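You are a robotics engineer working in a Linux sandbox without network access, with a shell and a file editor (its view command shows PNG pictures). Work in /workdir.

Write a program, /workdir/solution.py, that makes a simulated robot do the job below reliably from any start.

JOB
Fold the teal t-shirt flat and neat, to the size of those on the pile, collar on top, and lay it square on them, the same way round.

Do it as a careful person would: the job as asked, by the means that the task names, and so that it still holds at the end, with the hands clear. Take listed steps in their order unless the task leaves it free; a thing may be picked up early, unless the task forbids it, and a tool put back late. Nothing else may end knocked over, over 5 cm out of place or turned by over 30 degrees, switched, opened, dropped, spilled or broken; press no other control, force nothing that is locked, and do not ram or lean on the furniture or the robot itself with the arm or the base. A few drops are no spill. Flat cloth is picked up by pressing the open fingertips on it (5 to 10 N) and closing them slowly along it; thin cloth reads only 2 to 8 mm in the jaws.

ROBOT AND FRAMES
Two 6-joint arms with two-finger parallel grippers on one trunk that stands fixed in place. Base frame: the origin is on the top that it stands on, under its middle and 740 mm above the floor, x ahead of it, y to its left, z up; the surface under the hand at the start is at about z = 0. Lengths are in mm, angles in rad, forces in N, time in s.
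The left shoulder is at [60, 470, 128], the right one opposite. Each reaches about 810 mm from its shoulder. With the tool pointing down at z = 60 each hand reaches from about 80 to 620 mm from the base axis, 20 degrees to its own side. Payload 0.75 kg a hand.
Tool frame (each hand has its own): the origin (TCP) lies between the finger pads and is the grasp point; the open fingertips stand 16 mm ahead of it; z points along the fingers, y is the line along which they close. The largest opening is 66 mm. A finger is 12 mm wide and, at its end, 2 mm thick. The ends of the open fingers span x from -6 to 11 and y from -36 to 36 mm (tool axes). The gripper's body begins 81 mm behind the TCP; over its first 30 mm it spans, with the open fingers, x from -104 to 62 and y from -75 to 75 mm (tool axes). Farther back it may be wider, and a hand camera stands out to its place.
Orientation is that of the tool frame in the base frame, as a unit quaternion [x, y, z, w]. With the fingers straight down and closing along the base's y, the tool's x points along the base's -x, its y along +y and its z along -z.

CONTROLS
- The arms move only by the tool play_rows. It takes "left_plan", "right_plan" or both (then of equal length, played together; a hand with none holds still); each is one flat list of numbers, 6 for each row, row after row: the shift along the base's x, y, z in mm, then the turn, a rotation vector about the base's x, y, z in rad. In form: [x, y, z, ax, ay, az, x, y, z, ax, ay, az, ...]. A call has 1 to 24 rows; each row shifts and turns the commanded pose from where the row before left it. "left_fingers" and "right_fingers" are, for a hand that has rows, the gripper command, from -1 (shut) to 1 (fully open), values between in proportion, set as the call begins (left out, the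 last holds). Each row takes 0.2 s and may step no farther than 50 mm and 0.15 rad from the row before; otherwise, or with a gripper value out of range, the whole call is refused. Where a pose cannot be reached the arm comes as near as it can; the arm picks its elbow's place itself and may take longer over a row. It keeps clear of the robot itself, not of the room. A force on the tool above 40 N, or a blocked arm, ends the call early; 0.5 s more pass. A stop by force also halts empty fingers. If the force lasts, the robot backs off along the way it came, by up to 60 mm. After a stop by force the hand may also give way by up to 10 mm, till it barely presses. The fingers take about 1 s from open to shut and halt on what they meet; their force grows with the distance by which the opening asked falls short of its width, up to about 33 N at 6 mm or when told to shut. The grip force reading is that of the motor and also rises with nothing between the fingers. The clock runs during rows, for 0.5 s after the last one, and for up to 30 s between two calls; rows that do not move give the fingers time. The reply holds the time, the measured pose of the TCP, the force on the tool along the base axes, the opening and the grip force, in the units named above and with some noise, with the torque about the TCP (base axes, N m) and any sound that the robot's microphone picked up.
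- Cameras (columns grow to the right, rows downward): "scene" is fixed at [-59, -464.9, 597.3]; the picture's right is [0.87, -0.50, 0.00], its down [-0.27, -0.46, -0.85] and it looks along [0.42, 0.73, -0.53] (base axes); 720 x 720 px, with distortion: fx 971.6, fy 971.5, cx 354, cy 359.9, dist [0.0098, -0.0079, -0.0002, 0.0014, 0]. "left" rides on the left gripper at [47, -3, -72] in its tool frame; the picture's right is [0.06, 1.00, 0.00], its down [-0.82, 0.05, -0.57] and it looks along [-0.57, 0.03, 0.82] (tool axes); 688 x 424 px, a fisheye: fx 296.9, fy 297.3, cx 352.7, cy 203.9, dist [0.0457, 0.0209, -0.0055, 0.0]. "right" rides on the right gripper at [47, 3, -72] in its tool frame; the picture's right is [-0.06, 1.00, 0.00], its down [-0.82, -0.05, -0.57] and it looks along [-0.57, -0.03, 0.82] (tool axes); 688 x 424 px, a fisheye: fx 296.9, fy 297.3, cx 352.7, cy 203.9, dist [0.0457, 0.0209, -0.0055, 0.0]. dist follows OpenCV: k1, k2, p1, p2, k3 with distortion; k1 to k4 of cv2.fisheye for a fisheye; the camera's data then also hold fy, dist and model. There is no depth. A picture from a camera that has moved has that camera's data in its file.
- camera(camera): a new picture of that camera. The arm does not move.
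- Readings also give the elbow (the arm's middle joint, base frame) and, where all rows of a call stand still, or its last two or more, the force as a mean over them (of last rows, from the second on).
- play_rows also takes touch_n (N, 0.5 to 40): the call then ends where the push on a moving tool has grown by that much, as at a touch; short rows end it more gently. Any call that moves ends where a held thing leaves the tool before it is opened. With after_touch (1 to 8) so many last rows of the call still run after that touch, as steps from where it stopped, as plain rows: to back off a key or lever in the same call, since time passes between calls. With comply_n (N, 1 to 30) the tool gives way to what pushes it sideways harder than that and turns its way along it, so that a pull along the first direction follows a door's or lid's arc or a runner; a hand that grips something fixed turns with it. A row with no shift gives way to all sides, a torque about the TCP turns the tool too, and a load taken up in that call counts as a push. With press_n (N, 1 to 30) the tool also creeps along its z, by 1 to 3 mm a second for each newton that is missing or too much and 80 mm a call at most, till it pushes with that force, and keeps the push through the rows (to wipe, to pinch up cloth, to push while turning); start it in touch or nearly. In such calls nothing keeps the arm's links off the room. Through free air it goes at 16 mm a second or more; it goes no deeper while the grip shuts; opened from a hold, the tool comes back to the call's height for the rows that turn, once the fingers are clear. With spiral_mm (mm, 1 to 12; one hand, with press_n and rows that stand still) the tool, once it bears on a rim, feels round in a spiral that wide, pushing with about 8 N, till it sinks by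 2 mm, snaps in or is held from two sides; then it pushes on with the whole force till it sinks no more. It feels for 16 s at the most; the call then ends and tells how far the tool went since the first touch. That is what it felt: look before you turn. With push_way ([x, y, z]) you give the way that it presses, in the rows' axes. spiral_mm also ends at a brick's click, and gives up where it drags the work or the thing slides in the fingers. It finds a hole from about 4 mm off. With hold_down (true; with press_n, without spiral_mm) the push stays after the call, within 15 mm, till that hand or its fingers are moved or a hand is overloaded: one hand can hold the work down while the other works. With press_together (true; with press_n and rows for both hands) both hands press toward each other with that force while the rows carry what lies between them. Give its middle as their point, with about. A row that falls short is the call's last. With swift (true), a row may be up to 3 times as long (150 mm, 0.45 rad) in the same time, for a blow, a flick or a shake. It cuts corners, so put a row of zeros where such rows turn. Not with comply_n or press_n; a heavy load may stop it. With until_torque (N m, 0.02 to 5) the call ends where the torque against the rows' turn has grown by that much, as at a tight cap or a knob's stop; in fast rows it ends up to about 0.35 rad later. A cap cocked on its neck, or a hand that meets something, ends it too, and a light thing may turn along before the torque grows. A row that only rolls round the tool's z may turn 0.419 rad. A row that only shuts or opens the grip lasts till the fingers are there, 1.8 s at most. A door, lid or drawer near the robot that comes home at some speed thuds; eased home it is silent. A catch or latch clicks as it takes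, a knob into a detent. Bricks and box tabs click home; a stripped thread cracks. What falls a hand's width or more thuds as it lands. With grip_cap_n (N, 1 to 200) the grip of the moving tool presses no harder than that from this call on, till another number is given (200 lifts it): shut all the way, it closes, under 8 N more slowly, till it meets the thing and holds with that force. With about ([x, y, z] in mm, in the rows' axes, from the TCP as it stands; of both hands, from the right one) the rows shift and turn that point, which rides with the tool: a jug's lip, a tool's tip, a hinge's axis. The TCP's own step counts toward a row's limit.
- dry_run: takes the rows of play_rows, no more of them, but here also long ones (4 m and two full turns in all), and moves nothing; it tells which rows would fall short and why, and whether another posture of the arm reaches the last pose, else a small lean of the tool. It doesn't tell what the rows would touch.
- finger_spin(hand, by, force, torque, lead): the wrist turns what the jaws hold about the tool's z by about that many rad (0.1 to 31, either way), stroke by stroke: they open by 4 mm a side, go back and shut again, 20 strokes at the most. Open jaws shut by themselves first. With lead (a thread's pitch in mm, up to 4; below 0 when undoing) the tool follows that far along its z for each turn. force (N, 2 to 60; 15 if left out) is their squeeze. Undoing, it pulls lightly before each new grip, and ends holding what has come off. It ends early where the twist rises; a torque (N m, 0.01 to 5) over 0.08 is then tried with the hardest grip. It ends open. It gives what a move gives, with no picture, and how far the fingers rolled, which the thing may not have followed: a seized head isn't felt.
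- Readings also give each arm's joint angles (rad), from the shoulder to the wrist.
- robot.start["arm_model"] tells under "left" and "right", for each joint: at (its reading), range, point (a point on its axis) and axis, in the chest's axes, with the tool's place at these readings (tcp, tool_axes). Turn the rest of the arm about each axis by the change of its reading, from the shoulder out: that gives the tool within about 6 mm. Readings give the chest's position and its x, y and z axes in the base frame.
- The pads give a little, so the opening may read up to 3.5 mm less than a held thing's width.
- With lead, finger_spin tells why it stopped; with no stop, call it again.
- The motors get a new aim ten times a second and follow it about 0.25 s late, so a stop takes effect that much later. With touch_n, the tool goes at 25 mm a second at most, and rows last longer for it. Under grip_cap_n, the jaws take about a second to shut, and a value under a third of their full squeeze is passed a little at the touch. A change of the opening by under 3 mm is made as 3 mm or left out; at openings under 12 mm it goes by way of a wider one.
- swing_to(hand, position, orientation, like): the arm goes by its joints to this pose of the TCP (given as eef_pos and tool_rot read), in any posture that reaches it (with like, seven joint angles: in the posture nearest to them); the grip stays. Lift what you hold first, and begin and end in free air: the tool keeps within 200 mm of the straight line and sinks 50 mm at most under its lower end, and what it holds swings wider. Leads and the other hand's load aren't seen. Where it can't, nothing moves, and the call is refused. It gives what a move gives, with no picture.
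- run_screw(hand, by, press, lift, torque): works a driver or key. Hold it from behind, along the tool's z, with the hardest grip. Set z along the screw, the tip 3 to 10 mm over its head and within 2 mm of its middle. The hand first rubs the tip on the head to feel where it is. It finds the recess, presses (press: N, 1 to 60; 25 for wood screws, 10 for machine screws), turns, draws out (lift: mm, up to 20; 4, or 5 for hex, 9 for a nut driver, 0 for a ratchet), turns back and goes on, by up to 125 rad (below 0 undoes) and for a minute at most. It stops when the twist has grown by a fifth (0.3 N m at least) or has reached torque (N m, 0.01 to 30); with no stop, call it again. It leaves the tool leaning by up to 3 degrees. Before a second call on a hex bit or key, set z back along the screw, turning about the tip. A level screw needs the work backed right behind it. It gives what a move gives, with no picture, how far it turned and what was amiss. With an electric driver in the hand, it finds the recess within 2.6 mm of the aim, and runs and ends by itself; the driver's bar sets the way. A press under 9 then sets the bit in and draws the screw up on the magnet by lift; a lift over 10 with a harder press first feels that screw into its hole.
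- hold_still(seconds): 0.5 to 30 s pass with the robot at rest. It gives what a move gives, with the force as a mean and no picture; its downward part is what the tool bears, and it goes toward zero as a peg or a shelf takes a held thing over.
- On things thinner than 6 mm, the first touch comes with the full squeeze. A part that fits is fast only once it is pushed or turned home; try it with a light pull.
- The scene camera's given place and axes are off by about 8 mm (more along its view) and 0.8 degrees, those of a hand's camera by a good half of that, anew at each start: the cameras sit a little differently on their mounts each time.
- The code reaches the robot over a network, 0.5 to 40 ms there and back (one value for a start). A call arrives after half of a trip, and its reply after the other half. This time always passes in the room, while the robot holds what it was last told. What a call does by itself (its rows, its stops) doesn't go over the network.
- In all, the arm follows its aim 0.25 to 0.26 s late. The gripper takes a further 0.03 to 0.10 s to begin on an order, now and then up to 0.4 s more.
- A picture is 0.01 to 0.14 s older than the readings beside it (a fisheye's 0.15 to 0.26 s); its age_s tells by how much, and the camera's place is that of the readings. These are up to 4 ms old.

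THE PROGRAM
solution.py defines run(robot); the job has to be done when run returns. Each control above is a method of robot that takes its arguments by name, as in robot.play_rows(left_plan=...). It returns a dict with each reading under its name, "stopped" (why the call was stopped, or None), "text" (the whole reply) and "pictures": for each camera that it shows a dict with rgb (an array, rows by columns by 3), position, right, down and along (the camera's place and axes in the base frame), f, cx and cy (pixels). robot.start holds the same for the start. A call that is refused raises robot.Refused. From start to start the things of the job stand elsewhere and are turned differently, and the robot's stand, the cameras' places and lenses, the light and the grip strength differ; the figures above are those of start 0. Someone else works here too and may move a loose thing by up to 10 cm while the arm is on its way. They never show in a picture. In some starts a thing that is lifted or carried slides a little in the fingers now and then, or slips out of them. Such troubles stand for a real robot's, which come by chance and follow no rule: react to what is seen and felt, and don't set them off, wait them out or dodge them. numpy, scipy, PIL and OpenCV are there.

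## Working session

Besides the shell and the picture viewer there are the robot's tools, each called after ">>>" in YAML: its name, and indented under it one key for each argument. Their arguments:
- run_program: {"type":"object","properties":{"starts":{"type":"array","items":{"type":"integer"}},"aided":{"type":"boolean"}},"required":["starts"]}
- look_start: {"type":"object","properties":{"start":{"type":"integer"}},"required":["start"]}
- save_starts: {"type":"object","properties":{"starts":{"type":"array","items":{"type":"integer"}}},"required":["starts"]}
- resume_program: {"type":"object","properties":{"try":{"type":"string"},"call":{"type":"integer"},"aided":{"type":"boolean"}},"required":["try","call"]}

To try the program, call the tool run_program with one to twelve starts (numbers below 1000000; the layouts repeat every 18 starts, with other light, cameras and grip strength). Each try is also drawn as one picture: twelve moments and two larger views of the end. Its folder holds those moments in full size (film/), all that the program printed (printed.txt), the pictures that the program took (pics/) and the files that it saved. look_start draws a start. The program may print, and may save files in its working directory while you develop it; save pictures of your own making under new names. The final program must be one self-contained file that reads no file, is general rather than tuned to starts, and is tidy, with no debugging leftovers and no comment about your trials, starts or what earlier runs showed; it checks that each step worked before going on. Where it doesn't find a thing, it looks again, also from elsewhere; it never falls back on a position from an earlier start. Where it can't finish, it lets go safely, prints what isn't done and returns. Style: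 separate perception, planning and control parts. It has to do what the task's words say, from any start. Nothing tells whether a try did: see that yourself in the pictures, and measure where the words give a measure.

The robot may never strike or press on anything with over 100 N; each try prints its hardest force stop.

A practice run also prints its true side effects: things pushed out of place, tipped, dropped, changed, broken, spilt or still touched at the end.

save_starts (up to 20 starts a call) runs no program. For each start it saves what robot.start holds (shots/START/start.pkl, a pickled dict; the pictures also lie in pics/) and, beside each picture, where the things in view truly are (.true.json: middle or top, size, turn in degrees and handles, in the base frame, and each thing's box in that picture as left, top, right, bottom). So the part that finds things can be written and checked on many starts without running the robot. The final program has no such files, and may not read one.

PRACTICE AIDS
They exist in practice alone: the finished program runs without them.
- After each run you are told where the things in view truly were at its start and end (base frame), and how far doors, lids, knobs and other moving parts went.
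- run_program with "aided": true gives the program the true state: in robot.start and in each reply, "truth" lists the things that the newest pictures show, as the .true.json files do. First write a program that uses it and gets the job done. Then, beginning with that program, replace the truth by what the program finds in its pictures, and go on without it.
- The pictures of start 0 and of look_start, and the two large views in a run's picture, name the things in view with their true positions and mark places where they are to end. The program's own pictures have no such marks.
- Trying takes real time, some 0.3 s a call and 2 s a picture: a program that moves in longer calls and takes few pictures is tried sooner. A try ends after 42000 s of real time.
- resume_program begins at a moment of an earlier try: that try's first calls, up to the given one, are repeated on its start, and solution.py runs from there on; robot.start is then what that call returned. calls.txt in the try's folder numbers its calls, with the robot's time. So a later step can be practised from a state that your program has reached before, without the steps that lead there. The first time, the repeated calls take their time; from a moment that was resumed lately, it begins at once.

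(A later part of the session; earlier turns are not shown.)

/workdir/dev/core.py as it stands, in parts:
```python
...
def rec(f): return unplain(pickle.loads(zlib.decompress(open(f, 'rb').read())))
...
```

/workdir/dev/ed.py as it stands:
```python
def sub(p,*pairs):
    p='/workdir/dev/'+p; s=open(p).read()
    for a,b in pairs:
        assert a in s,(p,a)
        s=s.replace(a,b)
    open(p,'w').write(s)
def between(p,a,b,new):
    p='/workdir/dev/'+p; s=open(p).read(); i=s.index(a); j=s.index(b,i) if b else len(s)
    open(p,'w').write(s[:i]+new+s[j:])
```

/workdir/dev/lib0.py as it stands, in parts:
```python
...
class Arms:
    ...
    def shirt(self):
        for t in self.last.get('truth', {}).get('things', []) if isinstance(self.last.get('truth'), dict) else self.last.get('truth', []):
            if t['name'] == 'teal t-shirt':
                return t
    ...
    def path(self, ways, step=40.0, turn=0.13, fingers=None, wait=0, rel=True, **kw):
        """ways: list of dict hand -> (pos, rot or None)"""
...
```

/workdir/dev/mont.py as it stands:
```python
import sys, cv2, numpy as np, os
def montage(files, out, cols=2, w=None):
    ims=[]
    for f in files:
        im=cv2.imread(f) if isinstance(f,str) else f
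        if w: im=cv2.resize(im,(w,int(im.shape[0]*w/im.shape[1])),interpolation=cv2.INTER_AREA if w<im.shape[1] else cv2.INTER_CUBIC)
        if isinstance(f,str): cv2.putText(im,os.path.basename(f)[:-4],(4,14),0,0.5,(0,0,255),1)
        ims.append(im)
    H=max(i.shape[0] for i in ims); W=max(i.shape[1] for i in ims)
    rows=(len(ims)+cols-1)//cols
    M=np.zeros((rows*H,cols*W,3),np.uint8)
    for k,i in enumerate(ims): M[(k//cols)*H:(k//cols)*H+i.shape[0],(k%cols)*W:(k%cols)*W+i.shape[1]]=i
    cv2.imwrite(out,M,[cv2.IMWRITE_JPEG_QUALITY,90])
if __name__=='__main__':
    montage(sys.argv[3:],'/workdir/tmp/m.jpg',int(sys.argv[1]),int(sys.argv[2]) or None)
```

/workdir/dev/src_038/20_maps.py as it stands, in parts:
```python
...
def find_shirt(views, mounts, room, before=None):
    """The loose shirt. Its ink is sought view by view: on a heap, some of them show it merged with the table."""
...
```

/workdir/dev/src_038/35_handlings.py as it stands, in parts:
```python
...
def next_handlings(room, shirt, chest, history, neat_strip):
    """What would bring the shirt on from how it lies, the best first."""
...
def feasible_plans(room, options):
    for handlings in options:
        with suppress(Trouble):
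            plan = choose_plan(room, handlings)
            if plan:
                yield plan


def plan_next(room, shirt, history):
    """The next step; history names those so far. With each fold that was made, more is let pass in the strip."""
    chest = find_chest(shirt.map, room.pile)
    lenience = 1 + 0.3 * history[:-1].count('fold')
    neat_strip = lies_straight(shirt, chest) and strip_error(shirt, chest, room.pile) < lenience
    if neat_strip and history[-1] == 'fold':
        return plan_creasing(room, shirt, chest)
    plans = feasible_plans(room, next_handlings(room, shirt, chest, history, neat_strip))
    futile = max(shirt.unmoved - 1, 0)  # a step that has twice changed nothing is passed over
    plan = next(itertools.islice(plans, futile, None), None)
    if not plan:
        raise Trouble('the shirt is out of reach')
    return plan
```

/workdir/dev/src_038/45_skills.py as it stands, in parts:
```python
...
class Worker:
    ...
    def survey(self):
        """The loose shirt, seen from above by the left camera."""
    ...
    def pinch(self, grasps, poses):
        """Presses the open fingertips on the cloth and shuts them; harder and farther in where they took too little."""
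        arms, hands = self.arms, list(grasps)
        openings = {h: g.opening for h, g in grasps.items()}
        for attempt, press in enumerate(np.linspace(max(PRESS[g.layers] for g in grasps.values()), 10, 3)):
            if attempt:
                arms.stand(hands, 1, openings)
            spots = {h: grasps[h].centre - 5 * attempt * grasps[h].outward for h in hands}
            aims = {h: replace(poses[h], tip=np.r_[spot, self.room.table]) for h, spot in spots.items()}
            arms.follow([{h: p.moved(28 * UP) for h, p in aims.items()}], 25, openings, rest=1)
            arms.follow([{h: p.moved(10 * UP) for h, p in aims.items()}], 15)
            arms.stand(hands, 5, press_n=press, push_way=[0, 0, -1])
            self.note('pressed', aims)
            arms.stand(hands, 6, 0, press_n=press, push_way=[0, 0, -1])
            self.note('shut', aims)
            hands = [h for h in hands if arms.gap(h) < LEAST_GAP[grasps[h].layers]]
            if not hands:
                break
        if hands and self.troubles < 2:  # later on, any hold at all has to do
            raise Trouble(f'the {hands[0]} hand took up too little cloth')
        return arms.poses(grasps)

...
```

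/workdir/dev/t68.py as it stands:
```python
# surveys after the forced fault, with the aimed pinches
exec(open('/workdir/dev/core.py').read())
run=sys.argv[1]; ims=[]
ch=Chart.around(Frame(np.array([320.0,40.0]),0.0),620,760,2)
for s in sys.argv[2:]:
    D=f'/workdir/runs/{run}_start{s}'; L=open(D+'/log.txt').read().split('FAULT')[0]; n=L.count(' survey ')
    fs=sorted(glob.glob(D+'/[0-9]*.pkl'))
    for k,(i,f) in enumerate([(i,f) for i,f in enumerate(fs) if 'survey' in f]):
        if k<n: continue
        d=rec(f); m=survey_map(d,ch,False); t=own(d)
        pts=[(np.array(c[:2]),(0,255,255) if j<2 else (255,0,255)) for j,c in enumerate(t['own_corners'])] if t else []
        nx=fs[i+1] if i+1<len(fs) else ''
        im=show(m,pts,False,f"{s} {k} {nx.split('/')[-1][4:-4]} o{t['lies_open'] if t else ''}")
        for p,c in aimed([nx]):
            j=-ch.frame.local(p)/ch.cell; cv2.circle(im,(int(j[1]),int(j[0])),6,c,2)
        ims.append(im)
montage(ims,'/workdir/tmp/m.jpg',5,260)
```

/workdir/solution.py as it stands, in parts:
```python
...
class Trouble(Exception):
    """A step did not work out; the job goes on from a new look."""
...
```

>>> run_program:
  starts: [675522,397531,819164,573033,786298,155291,294918,212785,583190,425135,528222,101066]
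  aided: true

```text
start 675522: the program ran to its end; ended at 452 s after 239 calls; force stops 0; side effects: none; picture: runs/039_start675522/film.png
truly, at the start (base frame, mm): teal t-shirt middle [312.0, 22.0, 24.0], its own corners (two of the hem, then the upper outer ends) [[281.0, 36.0, 1.0], [272.0, 12.0, 1.0], [329.0, -67.0, 1.0], [214.0, 90.0, 1.0]], the middle of its top edge [322.0, 68.0, 1.0], 25% lying open; folded teal t-shirt middle [137.0, -228.0, 49.0]; folded teal t-shirt middle [143.0, -226.0, 29.0]; folded teal t-shirt middle [135.0, -223.0, 9.0]; lint roller middle [503.0, 508.0, 25.0], turned -78.0 degrees
truly, at the end (base frame, mm): teal t-shirt middle [123.0, -232.0, 63.0], its own corners (two of the hem, then the upper outer ends) [[200.0, -156.0, 64.0], [231.0, -233.0, 66.0], [144.0, -184.0, 62.0], [144.0, -222.0, 54.0]], the middle of its top edge [226.0, -204.0, 60.0], 27% lying open; folded teal t-shirt middle [135.0, -229.0, 42.0]; folded teal t-shirt middle [142.0, -227.0, 25.0]; folded teal t-shirt middle [135.0, -224.0, 8.0]; lint roller middle [503.0, 508.0, 25.0], turned -78.0 degrees
('A', 2, ['left'])
Trouble: the shirt slipped out of a hand
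Done.
SABJCK

start 397531: the program ran to its end; ended at 940 s after 464 calls; force stops 0; side effects: none; picture: runs/039_start397531/film.png
truly, at the start (base frame, mm): teal t-shirt middle [338.0, 93.0, 20.0], its own corners (two of the hem, then the upper outer ends) [[315.0, 118.0, -3.0], [298.0, 100.0, -3.0], [320.0, 5.0, -4.0], [275.0, 194.0, -4.0]], the middle of its top edge [366.0, 133.0, -3.0], 25% lying open; folded teal t-shirt middle [158.0, -179.0, 44.0]; folded teal t-shirt middle [164.0, -180.0, 24.0]; folded teal t-shirt middle [157.0, -175.0, 5.0]
truly, at the end (base frame, mm): teal t-shirt middle [144.0, -180.0, 54.0], its own corners (two of the hem, then the upper outer ends) [[244.0, -141.0, 47.0], [237.0, -207.0, 52.0], [168.0, -113.0, 58.0], [177.0, -230.0, 58.0]], the middle of its top edge [247.0, -166.0, 51.0], 25% lying open; folded teal t-shirt middle [153.0, -180.0, 35.0]; folded teal t-shirt middle [161.0, -180.0, 19.0]; folded teal t-shirt middle [156.0, -175.0, 3.0]; lint roller middle [554.0, 510.0, 21.0], turned -86.0 degrees; sticky notes middle [489.0, -498.0, 0.0], turned -103.0 degrees
('A', 2, ['left', 'right'])
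Trouble: the shirt slipped out of a hand
Trouble: the right hand took up too little cloth
Trouble: a move was stopped: stopped in row 3 (right hand): the held thing left the tool; the commanded pose is now the measured one
Trouble: from close by, the shirt is not where it was seen
Done.
S!!D!ABBBBABBBJCK

start 819164: the program ran to its end; ended at 495 s after 261 calls; force stops 0; side effects: none; picture: runs/039_start819164/film.png
truly, at the start (base frame, mm): teal t-shirt middle [220.0, 99.0, 19.0], its own corners (two of the hem, then the upper outer ends) [[187.0, 108.0, -5.0], [182.0, 83.0, -5.0], [250.0, 14.0, -5.0], [113.0, 152.0, -5.0]], the middle of its top edge [223.0, 147.0, -5.0], 25% lying open; folded teal t-shirt middle [119.0, -206.0, 43.0]; folded teal t-shirt middle [125.0, -204.0, 23.0]; folded teal t-shirt middle [117.0, -201.0, 3.0]; lint roller middle [466.0, 535.0, 19.0], turned -76.0 degrees
truly, at the end (base frame, mm): teal t-shirt middle [112.0, -208.0, 54.0], its own corners (two of the hem, then the upper outer ends) [[165.0, -144.0, 64.0], [214.0, -227.0, 53.0], [153.0, -159.0, 59.0], [174.0, -222.0, 50.0]], the middle of its top edge [224.0, -168.0, 56.0], 27% lying open; folded teal t-shirt middle [116.0, -207.0, 36.0]; folded teal t-shirt middle [123.0, -205.0, 19.0]; folded teal t-shirt middle [116.0, -201.0, 2.0]; lint roller middle [466.0, 535.0, 19.0], turned -76.0 degrees; sticky notes middle [567.0, -470.0, -1.0], turned -93.0 degrees
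('B', 2, ['left'])
Trouble: the shirt slipped out of a hand
Done.
ASABJCK

start 573033: the program ran to its end; ended at 531 s after 277 calls; force stops 0; side effects: none; picture: runs/039_start573033/film.png
truly, at the start (base frame, mm): teal t-shirt middle [220.0, 105.0, 19.0], its own corners (two of the hem, then the upper outer ends) [[186.0, 105.0, -4.0], [188.0, 80.0, -4.0], [274.0, 33.0, -5.0], [102.0, 125.0, -5.0]], the middle of its top edge [209.0, 152.0, -4.0], 25% lying open; folded teal t-shirt middle [153.0, -257.0, 43.0]; folded teal t-shirt middle [159.0, -260.0, 23.0]; folded teal t-shirt middle [155.0, -252.0, 4.0]; lint roller middle [439.0, 562.0, 20.0], turned -75.0 degrees
truly, at the end (base frame, mm): teal t-shirt middle [144.0, -250.0, 55.0], its own corners (two of the hem, then the upper outer ends) [[251.0, -285.0, 59.0], [198.0, -367.0, 64.0], [176.0, -211.0, 55.0], [140.0, -331.0, 69.0]], the middle of its top edge [247.0, -283.0, 63.0], 25% lying open; folded teal t-shirt middle [146.0, -254.0, 36.0]; folded teal t-shirt middle [155.0, -259.0, 20.0]; folded teal t-shirt middle [153.0, -252.0, 3.0]; lint roller middle [439.0, 562.0, 20.0], turned -75.0 degrees; sticky notes middle [560.0, -441.0, -1.0], turned -92.0 degrees
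('B', 2, ['right'])
Trouble: the shirt slipped out of a hand
Done.
ASABBJCK

start 786298: the program ran to its end; ended at 1023 s after 491 calls; force stops 0; side effects: none; picture: runs/039_start786298/film.png
truly, at the start (base frame, mm): teal t-shirt middle [330.0, 46.0, 23.0], its own corners (two of the hem, then the upper outer ends) [[301.0, 64.0, -1.0], [290.0, 41.0, -1.0], [338.0, -44.0, -1.0], [241.0, 125.0, -1.0]], the middle of its top edge [346.0, 91.0, -1.0], 25% lying open; folded teal t-shirt middle [182.0, -222.0, 47.0]; folded teal t-shirt middle [188.0, -221.0, 27.0]; folded teal t-shirt middle [181.0, -217.0, 7.0]; lint roller middle [597.0, 482.0, 23.0], turned -91.0 degrees
truly, at the end (base frame, mm): teal t-shirt middle [171.0, -218.0, 57.0], its own corners (two of the hem, then the upper outer ends) [[273.0, -143.0, 58.0], [275.0, -208.0, 61.0], [187.0, -161.0, 59.0], [208.0, -263.0, 53.0]], the middle of its top edge [267.0, -185.0, 61.0], 25% lying open; folded teal t-shirt middle [176.0, -224.0, 39.0]; folded teal t-shirt middle [186.0, -222.0, 23.0]; folded teal t-shirt middle [179.0, -218.0, 6.0]; sticky notes middle [448.0, -517.0, 3.0], turned -108.0 degrees
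('J', 2, ['left'])
Trouble: the shirt slipped out of a hand
Trouble: from close by, the shirt is not where it was seen
Trouble: a hand holds no cloth
Done.
ABS!ABBBAB!BBBBJCK

start 155291: the program ran to its end; ended at 660 s after 326 calls; force stops 0; side effects: none; picture: runs/039_start155291/film.png
truly, at the start (base frame, mm): teal t-shirt middle [225.0, 177.0, 17.0], its own corners (two of the hem, then the upper outer ends) [[192.0, 184.0, -6.0], [188.0, 159.0, -6.0], [261.0, 93.0, -7.0], [116.0, 224.0, -7.0]], the middle of its top edge [226.0, 224.0, -7.0], 25% lying open; sticky notes middle [551.0, -374.0, -3.0], turned -94.0 degrees; lint roller middle [471.0, 633.0, 18.0], turned -77.0 degrees; folded teal t-shirt middle [213.0, -156.0, 41.0]; folded teal t-shirt middle [218.0, -153.0, 21.0]; folded teal t-shirt middle [210.0, -153.0, 2.0]
truly, at the end (base frame, mm): teal t-shirt middle [200.0, -162.0, 54.0], its own corners (two of the hem, then the upper outer ends) [[260.0, -49.0, 57.0], [324.0, -137.0, 55.0], [169.0, -115.0, 58.0], [255.0, -156.0, 53.0]], the middle of its top edge [288.0, -106.0, 56.0], 26% lying open; folded teal t-shirt middle [212.0, -157.0, 36.0]; folded teal t-shirt middle [218.0, -154.0, 19.0]; folded teal t-shirt middle [209.0, -153.0, 1.0]; sticky notes middle [551.0, -374.0, -3.0], turned -94.0 degrees; lint roller middle [471.0, 633.0, 18.0], turned -77.0 degrees
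('J', 2, ['right'])
Trouble: the shirt slipped out of a hand
Done.
ABSABBBJCK

start 294918: the program ran to its end; ended at 668 s after 330 calls; force stops 0; side effects: none; picture: runs/039_start294918/film.png
truly, at the start (base frame, mm): teal t-shirt middle [305.0, 108.0, 24.0], its own corners (two of the hem, then the upper outer ends) [[279.0, 130.0, 1.0], [264.0, 110.0, 1.0], [297.0, 18.0, 0.0], [230.0, 201.0, 0.0]], the middle of its top edge [327.0, 150.0, 1.0], 25% lying open; sticky notes middle [507.0, -427.0, 4.0], turned -98.0 degrees; lint roller middle [494.0, 583.0, 25.0], turned -81.0 degrees; folded teal t-shirt middle [103.0, -166.0, 48.0]
truly, at the end (base frame, mm): teal t-shirt middle [79.0, -170.0, 59.0], its own corners (two of the hem, then the upper outer ends) [[184.0, -121.0, 60.0], [161.0, -204.0, 56.0], [117.0, -116.0, 64.0], [114.0, -213.0, 59.0]], the middle of its top edge [188.0, -157.0, 62.0], 26% lying open; folded teal t-shirt middle [98.0, -167.0, 40.0]; folded teal t-shirt middle [107.0, -167.0, 25.0]; folded teal t-shirt middle [101.0, -161.0, 8.0]; lint roller middle [494.0, 583.0, 25.0], turned -81.0 degrees; sticky notes middle [507.0, -427.0, 4.0], turned -98.0 degrees
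('J', 4, ['right'])
Trouble: the shirt slipped out of a hand
Done.
ABSABBBJCK

start 212785: the program ran to its end; ended at 1184 s after 556 calls; force stops 0; side effects: none; picture: runs/039_start212785/film.png
truly, at the start (base frame, mm): teal t-shirt middle [219.0, 73.0, 22.0], its own corners (two of the hem, then the upper outer ends) [[196.0, 98.0, -2.0], [179.0, 79.0, -2.0], [201.0, -16.0, -2.0], [156.0, 173.0, -2.0]], the middle of its top edge [247.0, 112.0, -2.0], 25% lying open; folded teal t-shirt middle [202.0, -238.0, 46.0]; folded teal t-shirt middle [208.0, -238.0, 26.0]; folded teal t-shirt middle [201.0, -233.0, 6.0]
truly, at the end (base frame, mm): teal t-shirt middle [192.0, -240.0, 57.0], its own corners (two of the hem, then the upper outer ends) [[301.0, -185.0, 61.0], [301.0, -288.0, 61.0], [193.0, -182.0, 59.0], [244.0, -268.0, 54.0]], the middle of its top edge [296.0, -232.0, 59.0], 26% lying open; folded teal t-shirt middle [197.0, -239.0, 38.0]; folded teal t-shirt middle [206.0, -238.0, 22.0]; folded teal t-shirt middle [200.0, -233.0, 5.0]; lint roller middle [472.0, 559.0, 22.0], turned -78.0 degrees; sticky notes middle [534.0, -449.0, 2.0], turned -95.0 degrees
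('J', 3, ['left'])
Trouble: the shirt slipped out of a hand
Done.
ABSABBBBBBBABBBBABJCK

start 583190: the program ran to its end; ended at 396 s after 218 calls; force stops 0; side effects: none; picture: runs/039_start583190/film.png
truly, at the start (base frame, mm): teal t-shirt middle [205.0, 139.0, 19.0], its own corners (two of the hem, then the upper outer ends) [[174.0, 154.0, -4.0], [165.0, 131.0, -4.0], [219.0, 49.0, -5.0], [110.0, 211.0, -5.0]], the middle of its top edge [217.0, 185.0, -4.0], 25% lying open; folded teal t-shirt middle [134.0, -185.0, 43.0]; folded teal t-shirt middle [140.0, -185.0, 23.0]; folded teal t-shirt middle [133.0, -180.0, 4.0]; lint roller middle [379.0, 654.0, 20.0], turned -71.0 degrees
truly, at the end (base frame, mm): teal t-shirt middle [119.0, -183.0, 54.0], its own corners (two of the hem, then the upper outer ends) [[217.0, -152.0, 58.0], [226.0, -232.0, 50.0], [133.0, -118.0, 58.0], [161.0, -193.0, 47.0]], the middle of its top edge [233.0, -172.0, 54.0], 25% lying open; folded teal t-shirt middle [131.0, -186.0, 36.0]; folded teal t-shirt middle [139.0, -185.0, 19.0]; folded teal t-shirt middle [133.0, -180.0, 3.0]; sticky notes middle [572.0, -338.0, -1.0], turned -88.0 degrees
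('K', 2, ['right'])
Done.
ABJCK

start 425135: the program ran to its end; ended at 774 s after 405 calls; force stops 0; side effects: none; picture: runs/039_start425135/film.png
truly, at the start (base frame, mm): teal t-shirt middle [327.0, 42.0, 22.0], its own corners (two of the hem, then the upper outer ends) [[301.0, 64.0, -1.0], [286.0, 43.0, -1.0], [322.0, -48.0, -2.0], [250.0, 133.0, -2.0]], the middle of its top edge [349.0, 85.0, -1.0], 25% lying open; folded teal t-shirt middle [103.0, -193.0, 46.0]; folded teal t-shirt middle [109.0, -195.0, 26.0]; folded teal t-shirt middle [104.0, -188.0, 7.0]; lint roller middle [592.0, 510.0, 23.0], turned -89.0 degrees
truly, at the end (base frame, mm): teal t-shirt middle [91.0, -183.0, 59.0], its own corners (two of the hem, then the upper outer ends) [[188.0, -165.0, 60.0], [190.0, -256.0, 54.0], [101.0, -144.0, 61.0], [125.0, -243.0, 59.0]], the middle of its top edge [211.0, -200.0, 59.0], 27% lying open; folded teal t-shirt middle [99.0, -193.0, 40.0]; folded teal t-shirt middle [107.0, -195.0, 23.0]; folded teal t-shirt middle [103.0, -188.0, 6.0]; sticky notes middle [463.0, -492.0, 2.0], turned -106.0 degrees; lint roller middle [592.0, 510.0, 23.0], turned -89.0 degrees
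('K', 3, ['left'])
Trouble: the shirt slipped out of a hand
Trouble: the right hand took up too little cloth
Done.
ABJCS!ABBJCK

start 528222: the program ran to its end; ended at 394 s after 218 calls; force stops 0; side effects: none; picture: runs/039_start528222/film.png
truly, at the start (base frame, mm): teal t-shirt middle [327.0, 69.0, 19.0], its own corners (two of the hem, then the upper outer ends) [[304.0, 94.0, -4.0], [287.0, 75.0, -4.0], [311.0, -20.0, -5.0], [261.0, 168.0, -5.0]], the middle of its top edge [354.0, 109.0, -4.0], 25% lying open; folded teal t-shirt middle [131.0, -211.0, 43.0]; folded teal t-shirt middle [136.0, -214.0, 23.0]; folded teal t-shirt middle [132.0, -207.0, 4.0]; lint roller middle [582.0, 495.0, 20.0], turned -91.0 degrees
truly, at the end (base frame, mm): teal t-shirt middle [128.0, -202.0, 58.0], its own corners (two of the hem, then the upper outer ends) [[247.0, -187.0, 56.0], [204.0, -271.0, 54.0], [172.0, -177.0, 65.0], [151.0, -264.0, 61.0]], the middle of its top edge [229.0, -229.0, 55.0], 25% lying open; folded teal t-shirt middle [125.0, -209.0, 38.0]; folded teal t-shirt middle [134.0, -213.0, 21.0]; folded teal t-shirt middle [131.0, -206.0, 3.0]; sticky notes middle [418.0, -502.0, -1.0], turned -108.0 degrees; lint roller middle [582.0, 495.0, 20.0], turned -91.0 degrees
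('K', 4, ['right'])
Done.
ABJCK

start 101066: the program ran to its end; ended at 465 s after 240 calls; force stops 0; side effects: none; picture: runs/039_start101066/film.png
truly, at the start (base frame, mm): teal t-shirt middle [317.0, 104.0, 15.0], its own corners (two of the hem, then the upper outer ends) [[284.0, 115.0, -8.0], [278.0, 90.0, -8.0], [343.0, 17.0, -8.0], [213.0, 162.0, -9.0]], the middle of its top edge [322.0, 151.0, -8.0], 25% lying open; folded teal t-shirt middle [186.0, -223.0, 39.0]; folded teal t-shirt middle [192.0, -222.0, 20.0]; folded teal t-shirt middle [185.0, -218.0, 0.0]
truly, at the end (base frame, mm): teal t-shirt middle [434.0, 120.0, 19.0], its own corners (two of the hem, then the upper outer ends) [[381.0, 135.0, -7.0], [418.0, 84.0, -8.0], [439.0, 159.0, 3.0], [378.0, 136.0, 1.0]], the middle of its top edge [497.0, 127.0, -8.0], 21% lying open; folded teal t-shirt middle [186.0, -223.0, 39.0]; folded teal t-shirt middle [192.0, -222.0, 20.0]; folded teal t-shirt middle [185.0, -218.0, 0.0]; lint roller middle [533.0, 557.0, 16.0], turned -83.0 degrees; sticky notes middle [520.0, -452.0, -5.0], turned -100.0 degrees
('K', 2, ['left', 'right'])
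Trouble: the shirt slipped out of a hand
Trouble: the right hand took up too little cloth
Trouble: from close by, the shirt is not where it was seen
Trouble: a hand holds no cloth
Trouble: the shirt is out of reach
Trouble: the shirt is out of reach
Trouble: the shirt is out of reach
Not done: the shirt is not folded and on the pile.
ABJCS!!!!!!
```

```bash
cd /workdir/dev; python3 t68.py 039 101066 397531; cp ../tmp/m.jpg ../tmp/a.jpg; sed -n '/FAULT/,$p' /workdir/runs/039_start101066/log.txt | cut -c1-230; ST=Y python3 t27.py 039
```

```text
FAULT [0.0, 0.0]
A survey t=302.4 w=1385 open=0.19 top=106.0 own=[[399, 121, -8], [435, 71, -9], [441, 145, 4], [380, 126, -1]] neck=[502.0, 119.0, -8.0]
A plan t=302.4 w=1389 stretch cost 208 end [array([430., 230.,  25.]), array([430., -30.,  25.])]
A aim t=313.8 w=1414 shift=[-8.  3. -1. 19.] differs=[2.1 6.2]
A pressed t=317.9 w=1468 | l [334 158 -10] e=[-0.5 -0.7  2.7] yaw=-170 tilt=[1 0] g=42.7 F=[ 0  0 10] | r [492  22 -10] e=[0.6 2.  6.2] yaw=10 tilt=[27  6] g=42.9 F=[0 1 7]
A shut t=320.6 w=1510 | l [334 158 -10] e=[-1.4 -3.1  2.3] yaw=-170 tilt=[ 1 -1] g=4.2 F=[0 0 9] | r [492  22 -10] e=[-0.2  3.5  2.5] yaw=10 tilt=[27  6] g=0.0 F=[0 0 6]
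A pressed t=326.5 w=1625 | r [489  26 -10] e=[1.4 1.7 3.9] yaw=10 tilt=[27  5] g=43.1 F=[0 1 6]
A shut t=328.8 w=1668 | r [489  26 -10] e=[-2.2  6.5  3. ] yaw=11 tilt=[27  6] g=0.0 F=[ 2  4 10]
A pressed t=334.8 w=1769 | r [486  29 -10] e=[2.6 1.6 2.5] yaw=10 tilt=[27  5] g=42.7 F=[2 4 7]
A shut t=337.9 w=1820 | r [486  29 -10] e=[0.  7.6 2.8] yaw=11 tilt=[28  7] g=0.0 F=[-2  0 11]
A survey t=356.0 w=1895 open=0.2 top=81.0 own=[[396, 130, -8], [424, 85, -8], [438, 160, 3], [381, 129, 2]] neck=[499.0, 133.0, -8.0]
A plan t=356.0 w=1899 stretch cost 172 end [array([430., 231.,  25.]), array([430., -31.,  25.])]
A aim t=367.4 w=1908 shift=[-45. -14.   4.   1.] differs=[4.7 2.4]
A survey t=381.9 w=1922 open=0.2 top=81.0 own=[[396, 130, -8], [424, 85, -8], [438, 160, 3], [381, 129, 2]] neck=[499.0, 133.0, -8.0]
A plan t=381.9 w=1926 stretch cost 380 end [array([430., 231.,  25.]), array([430., -31.,  25.])]
A aim t=393.8 w=1936 shift=[-45.   3.   2.   4.] differs=[10.5  4.6]
A pressed t=397.9 w=1985 | l [547 155 -10] e=[ 0.5  0.  -1.7] yaw=-170 tilt=[15  3] g=41.6 F=[-2  0 12] | r [332 147 -10] e=[1.3 1.4 7.1] yaw=20 tilt=[40 15] g=42.7 F=[-2 -3  7]
A shut t=400.4 w=2029 | l [547 155 -10] e=[ 1.4  1.5 -1.9] yaw=-170 tilt=[15  2] g=0.0 F=[-2  2  8] | r [332 147 -10] e=[4.9 1.5 7.1] yaw=20 tilt=[40 15] g=5.1 F=[0 1 8]
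A pressed t=405.5 w=2109 | l [542 154 -10] e=[3.5 1.4 4.3] yaw=-170 tilt=[16  2] g=42.9 F=[ 5 -4  1]
A shut t=408.2 w=2151 | l [542 154 -10] e=[ 4.4  0.2 -1.5] yaw=-170 tilt=[17  1] g=0.0 F=[-4  2 14]
A pressed t=413.5 w=2240 | l [537 152 -10] e=[2.5 0.8 1.7] yaw=-170 tilt=[16  2] g=42.7 F=[ 2 -1  2]
A shut t=416.4 w=2290 | l [537 152 -10] e=[ 3.3 -0.1 -1.5] yaw=-170 tilt=[16  2] g=0.0 F=[-4  2 12]
A at t=417.5 w=2310 | l [541 152  13] e=[ 3.1 -2.4 10.3] yaw=-170 tilt=[14  3] g=0.0 F=[-2  1 -3] | r [337 148  22] e=[-0.1  2.5 14.3] yaw=20 tilt=[40 14] g=4.8 F=[ -2 -13   0]
A survey t=435.8 w=2360 open=0.21 top=61.0 own=[[381, 135, -7], [418, 84, -8], [439, 159, 3], [378, 136, 1]] neck=[497.0, 127.0, -8.0]
A survey t=446.2 w=2371 open=0.21 top=61.0 own=[[381, 135, -7], [418, 84, -8], [439, 159, 3], [378, 136, 1]] neck=[497.0, 127.0, -8.0]
A survey t=459.9 w=2388 open=0.21 top=61.0 own=[[381, 135, -7], [418, 84, -8], [439, 159, 3], [378, 136, 1]] neck=[497.0, 127.0, -8.0]
155291 L5 h[11 19 29] sd 6.3 print [-2 -7] 0 err 7 thick 27 neck [93, -9] hem [[105, 53], [103, -56]] sl [[-7, 55], [37, -29]]
212785 L7 h[11 19 31] sd 6.0 print [-1 -8] -4 err 15 thick 27 neck [88, -15] hem [[102, 30], [81, -71]] sl [[-3, 55], [29, -40]]
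294918 L6 h[ 6 17 24] sd 5.9 print [-6 -6] -2 err 16 thick 24 neck [88, -2] hem [[88, 34], [56, -46]] sl [[23, 47], [8, -49]]
397531 L1 h[ 8 18 28] sd 7.1 print [-2 -4] 0 err 5 thick 28 neck [88, 5] hem [[87, 30], [74, -35]] sl [[14, 65], [13, -53]]
425135 L11 h[14 22 28] sd 4.0 print [ 2 -1] 3 err 9 thick 22 neck [105, 11] hem [[77, 42], [93, -47]] sl [[-12, 49], [27, -45]]
528222 L12 h[14 22 35] sd 6.1 print [ 3 -5] 1 err 10 thick 31 neck [96, 16] hem [[98, 62], [87, -32]] sl [[25, 46], [35, -43]]
573033 L3 h[12 20 30] sd 5.5 print [ 0 19] 0 err 19 thick 29 neck [91, 13] hem [[95, 13], [79, -84]] sl [[-3, 51], [11, -73]]
583190 L8 h[12 18 26] sd 4.4 print [ 1 -3] -3 err 9 thick 21 neck [101, -3] hem [[88, 19], [85, -62]] sl [[9, 64], [26, -14]]
675522 L0 h[11 18 30] sd 6.0 print [ -3 -15] 0 err 15 thick 26 neck [85, -9] hem [[79, 45], [79, -38]] sl [[17, 40], [3, 5]]
786298 L4 h[14 20 24] sd 3.8 print [-3  1] -1 err 5 thick 20 neck [90, 14] hem [[107, 52], [91, -11]] sl [[19, 59], [11, -45]]
819164 L2 h[ 8 16 27] sd 6.2 print [1 2] -2 err 10 thick 23 neck [115, -1] hem [[68, 43], [84, -52]] sl [[52, 33], [49, -33]]
```

View /workdir/tmp/a.jpg

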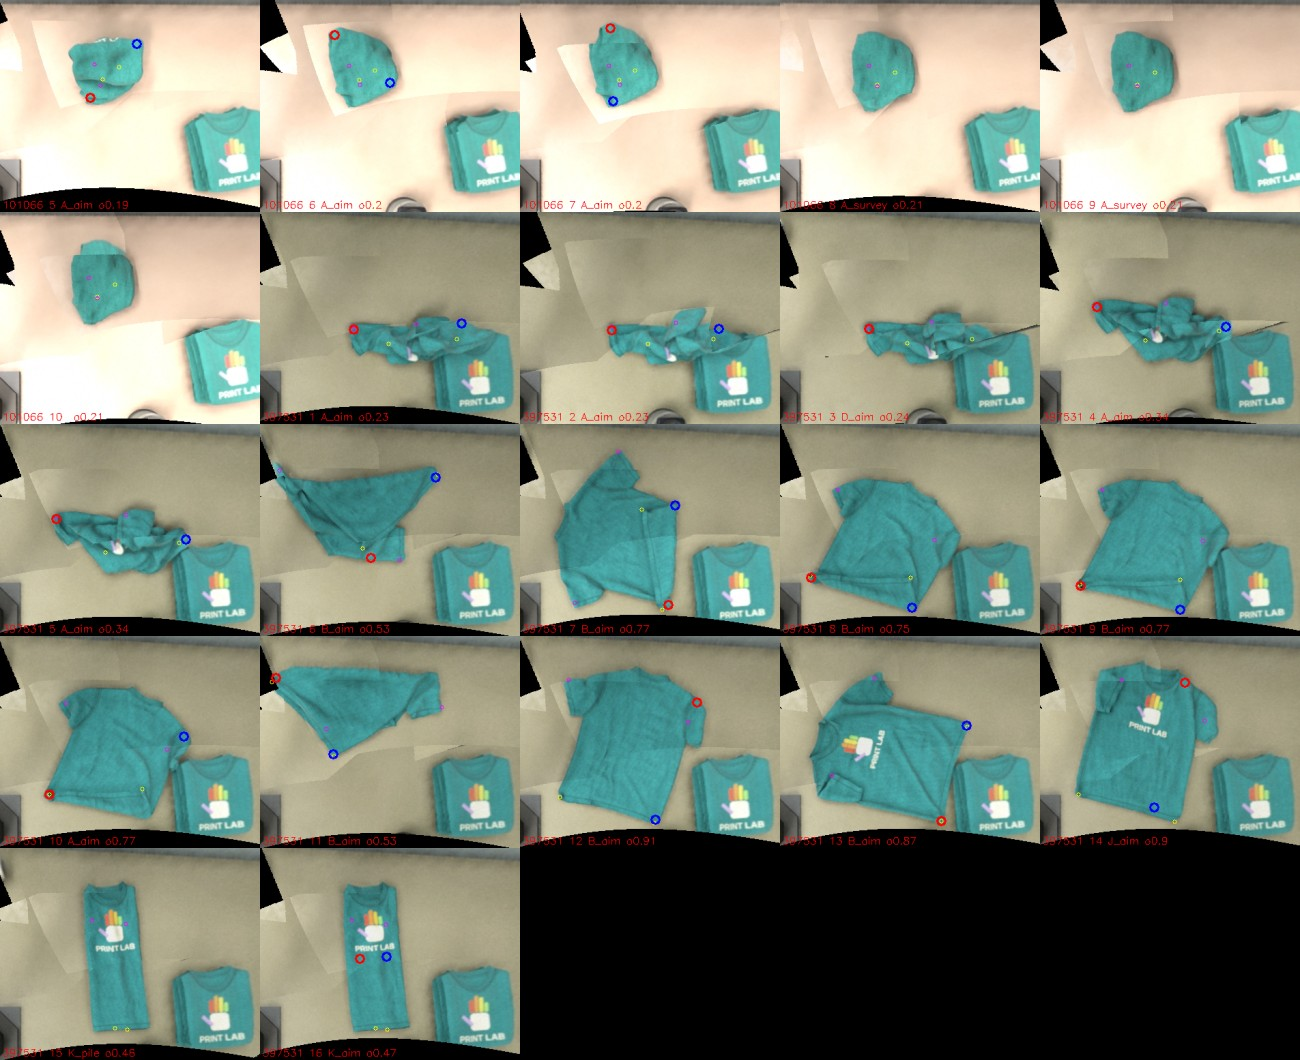

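View /workdir/tmp/m.jpg

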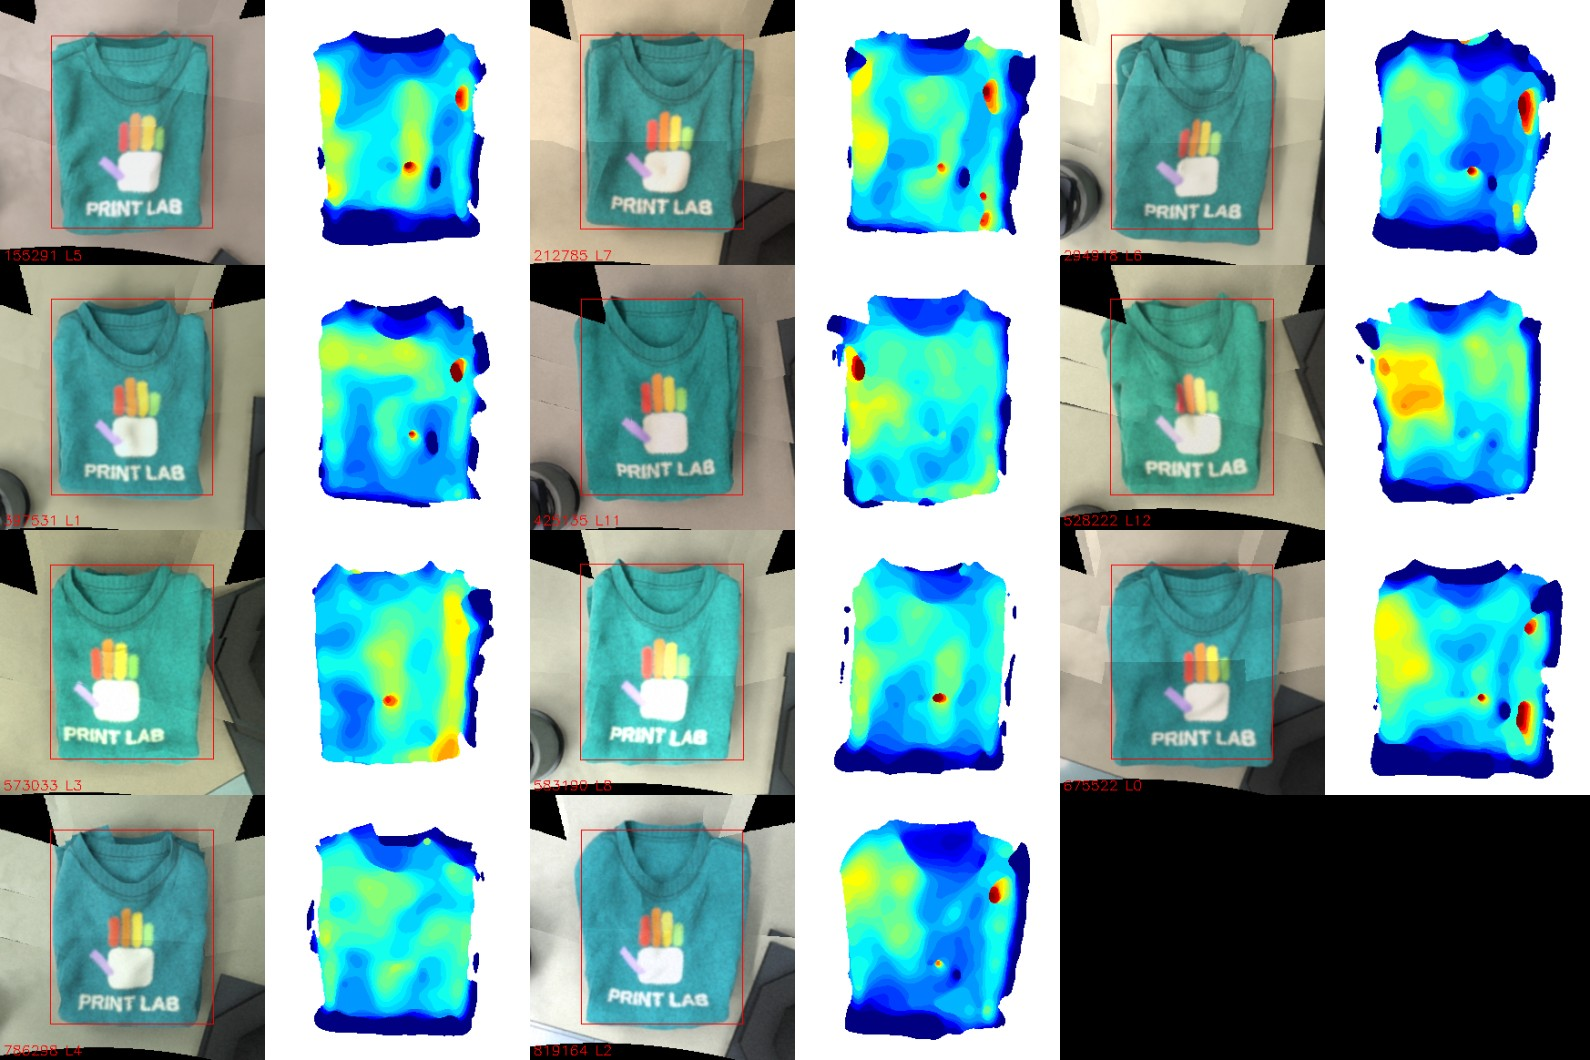

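```bash
cd /workdir/dev; cat > t77.py <<'EOF'
exec(open('/workdir/dev/core.py').read())
before=None
for k,f in enumerate(sorted(glob.glob('/workdir/runs/039_start101066/*survey.pkl'))):
    if k<5: continue
    d=rec(f); sh=before=find_shirt(d['data'][0],d['mounts'],d['room'],before); H=['start','fold','slip']+['trouble']*(k-5)
    print(k,sh.unmoved,[(p.name,round(p.cost)) for p in feasible_plans(d['room'],next_handlings(d['room'],sh,None,H,False))],end=' ')
    try: print(plan_next(d['room'],sh,H).name)
    except Trouble as e: print(e)
EOF
python3 t77.py
```

```text
5 0 [('stretch', 208), ('drag', 0)] stretch
6 0 [('stretch', 172), ('drag', 0)] stretch
7 1 [('stretch', 380), ('drag', 0)] stretch
8 2 [('drag', 0)] the shirt is out of reach
9 3 [('stretch', 346), ('drag', 0)] the shirt is out of reach
10 4 [('drag', 0)] the shirt is out of reach
```

```bash
cd /workdir/dev; python3 - <<'EOF'
import sys; sys.path.insert(0,'/workdir/dev')
from ed import *
between('src/35_handlings.py','    plans = feasible_plans(room, next_handlings',None,'''    futile = max(shirt.unmoved - 1, 0)  # once a step has twice changed nothing, the others take their turns
    options = next_handlings(room, shirt, chest, history, neat_strip)
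    plans = list(itertools.islice(feasible_plans(room, options), futile + 1))
    if not plans:
        raise Trouble('the shirt is out of reach')
    return plans[futile % len(plans)]
''')
sub('src/45_skills.py',("PAT = 8 ","FARTHER_IN = {'corner': 5, 'edge': 5, 'spot': 20}  # with each new attempt at a pinch\nPAT = 8 "),
 ("grasps[h].centre - 5 * attempt * grasps[h].outward","grasps[h].centre - attempt * FARTHER_IN[grasps[h].kind] * grasps[h].outward"))
EOF
python3 t77.py; python3 mkclean.py; python3 fake2.py 9 | tail -3; diff clean_038.py ../solution.py; python3 -m pyflakes ../solution.py 2>&1 | head; grep -nE "open\(|pickle|truth|note\(|imwrite|print\(" ../solution.py; echo; grep -n "#" ../solution.py | grep -v -- "-----" | sed 's/^\([0-9]*\):.*#/\1 #/'; python3 - <<'EOF'
import ast,re
s=open('/workdir/solution.py').read(); t=ast.parse(s)
names=[n.name for n in ast.walk(t) if isinstance(n,(ast.FunctionDef,ast.ClassDef))]+[x.id for n in t.body if isinstance(n,ast.Assign) for x in ast.walk(n.targets[0]) if isinstance(x,ast.Name)]
print('unused',[n for n in names if len(re.findall(r'\b'+n+r'\b',s))<2])
EOF
python3 pick.py 1 5 6 7 10 16 0 3 9 2 15 12
```

```text
5 0 [('stretch', 208), ('drag', 0)] stretch
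6 0 [('stretch', 172), ('drag', 0)] stretch
7 1 [('stretch', 380), ('drag', 0)] stretch
8 2 [('drag', 0)] drag
9 3 [('stretch', 346), ('drag', 0)] stretch
10 4 [('drag', 0)] drag
1569 lines
Done.
9 t 339.6 cpu 50
1207,1210c1207,1210
<     plans = feasible_plans(room, next_handlings(room, shirt, chest, history, neat_strip))
<     futile = max(shirt.unmoved - 1, 0)  # a step that has twice changed nothing is passed over
<     plan = next(itertools.islice(plans, futile, None), None)
<     if not plan:
---
>     futile = max(shirt.unmoved - 1, 0)  # once a step has twice changed nothing, the others take their turns
>     options = next_handlings(room, shirt, chest, history, neat_strip)
>     plans = list(itertools.islice(feasible_plans(room, options), futile + 1))
>     if not plans:
1212c1212
<     return plan
---
>     return plans[futile % len(plans)]
1339a1340
> FARTHER_IN = {'corner': 5, 'edge': 5, 'spot': 20}  # with each new attempt at a pinch
1427c1428
<             spots = {h: grasps[h].centre - 5 * attempt * grasps[h].outward for h in hands}
---
>             spots = {h: grasps[h].centre - attempt * FARTHER_IN[grasps[h].kind] * grasps[h].outward for h in hands}
python3.13: No module named pyflakes
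1557:                print('Trouble:', trouble)
1563:            print('The hands are not parked:', trouble)
1564:        print(f'Not done: {self.missing}.' if self.missing else 'Done.')

21 # the fingertips stand this far ahead of the TCP
24 # of the shirt lying open
26 # the side folds widen while they hang, so they are made that far inside the pile's edges
27 # no hand goes farther ahead till it is seen how much room there is
104 # where it has ink
119 # of shoulder and elbow, in rad per N mm
120 # N mm
121 # N
163 # of the open fingers, in tool axes
164 # px
201 # the pixels that the fingers leave free
202 # the table's tealness
203 # of the camera, in tool axes
204 # of the camera, in tool axes
205 # of the joints from their readings
316 # what is that much more teal than the table is cloth
317 # of the picture that is kept of the pile's print
318 # the least match of a print that lies open
519 # so many surveys in a row have found it lying like this before
679 # the wrist rolls half a turn either way from about here
680 # x, y, z, radius in tool axes: fingers, body, both cameras, wrist
683 # part of the way to the elbow, radius
685 # on the base's axis: up to which height, radius
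687 # of the wrist; the right elbow has no room to lean back
688 # a wall may stand right beside an arm's plate
691 # the cost of a pose that is out of reach or too near to something
692 # from so far off, a pinch is aimed
748 # rad
761 # no arm gets round behind it
839 # 'corner', 'edge' or 'spot'
842 # the heading along which the fingers close
845 # by which the closing heading may be missed
846 # wished for, with the fingers pointing inward
847 # of cloth that the pinch has to take
920 # of the part that both hands reach
922 # by which the hands go beyond the left fold before they turn back
923 # on the strip: so far in, the pinches keep the side folds shut
924 # of each half of the strip, taken up into the fingers
1090 # on the left fold, pointing to the right one
1093 # by folds that are there already
1121 # the cloth hangs farther right as the left arm stretches
1179 # hung from its right side, it is turned like a page
1207 # once a step has twice changed nothing, the others take their turns
1218 # mm and rad in one row
1219 # by which a hand may end off its way
1220 # rad; rows may fail to move an elbow that is straighter
1234 # a short last row stops softly
1329 # fingertips, yaw, tilt
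1337 # shifts of the looks, one after each trouble
1338 # N with which the fingertips take up so many layers
1339 # the opening that tells of so many layers in the jaws
1340 # with each new attempt at a pinch
1341 # N with which the fingertips flatten cloth
1414 # a slanting view adds a shift of its own
1419 # a second survey has borne them out; high cloth misleads the close look
1437 # later on, any hold at all has to do
1476 # this is not meant to move it, so the next survey is not compared with the last
unused []
[763255, 850955, 665502, 462751, 161200, 724444, 552852, 448887, 967059, 676622, 170835, 115500]
```

```bash
cd /workdir/dev; cp ../solution.py clean_040.py
```

```text
(no output)
```

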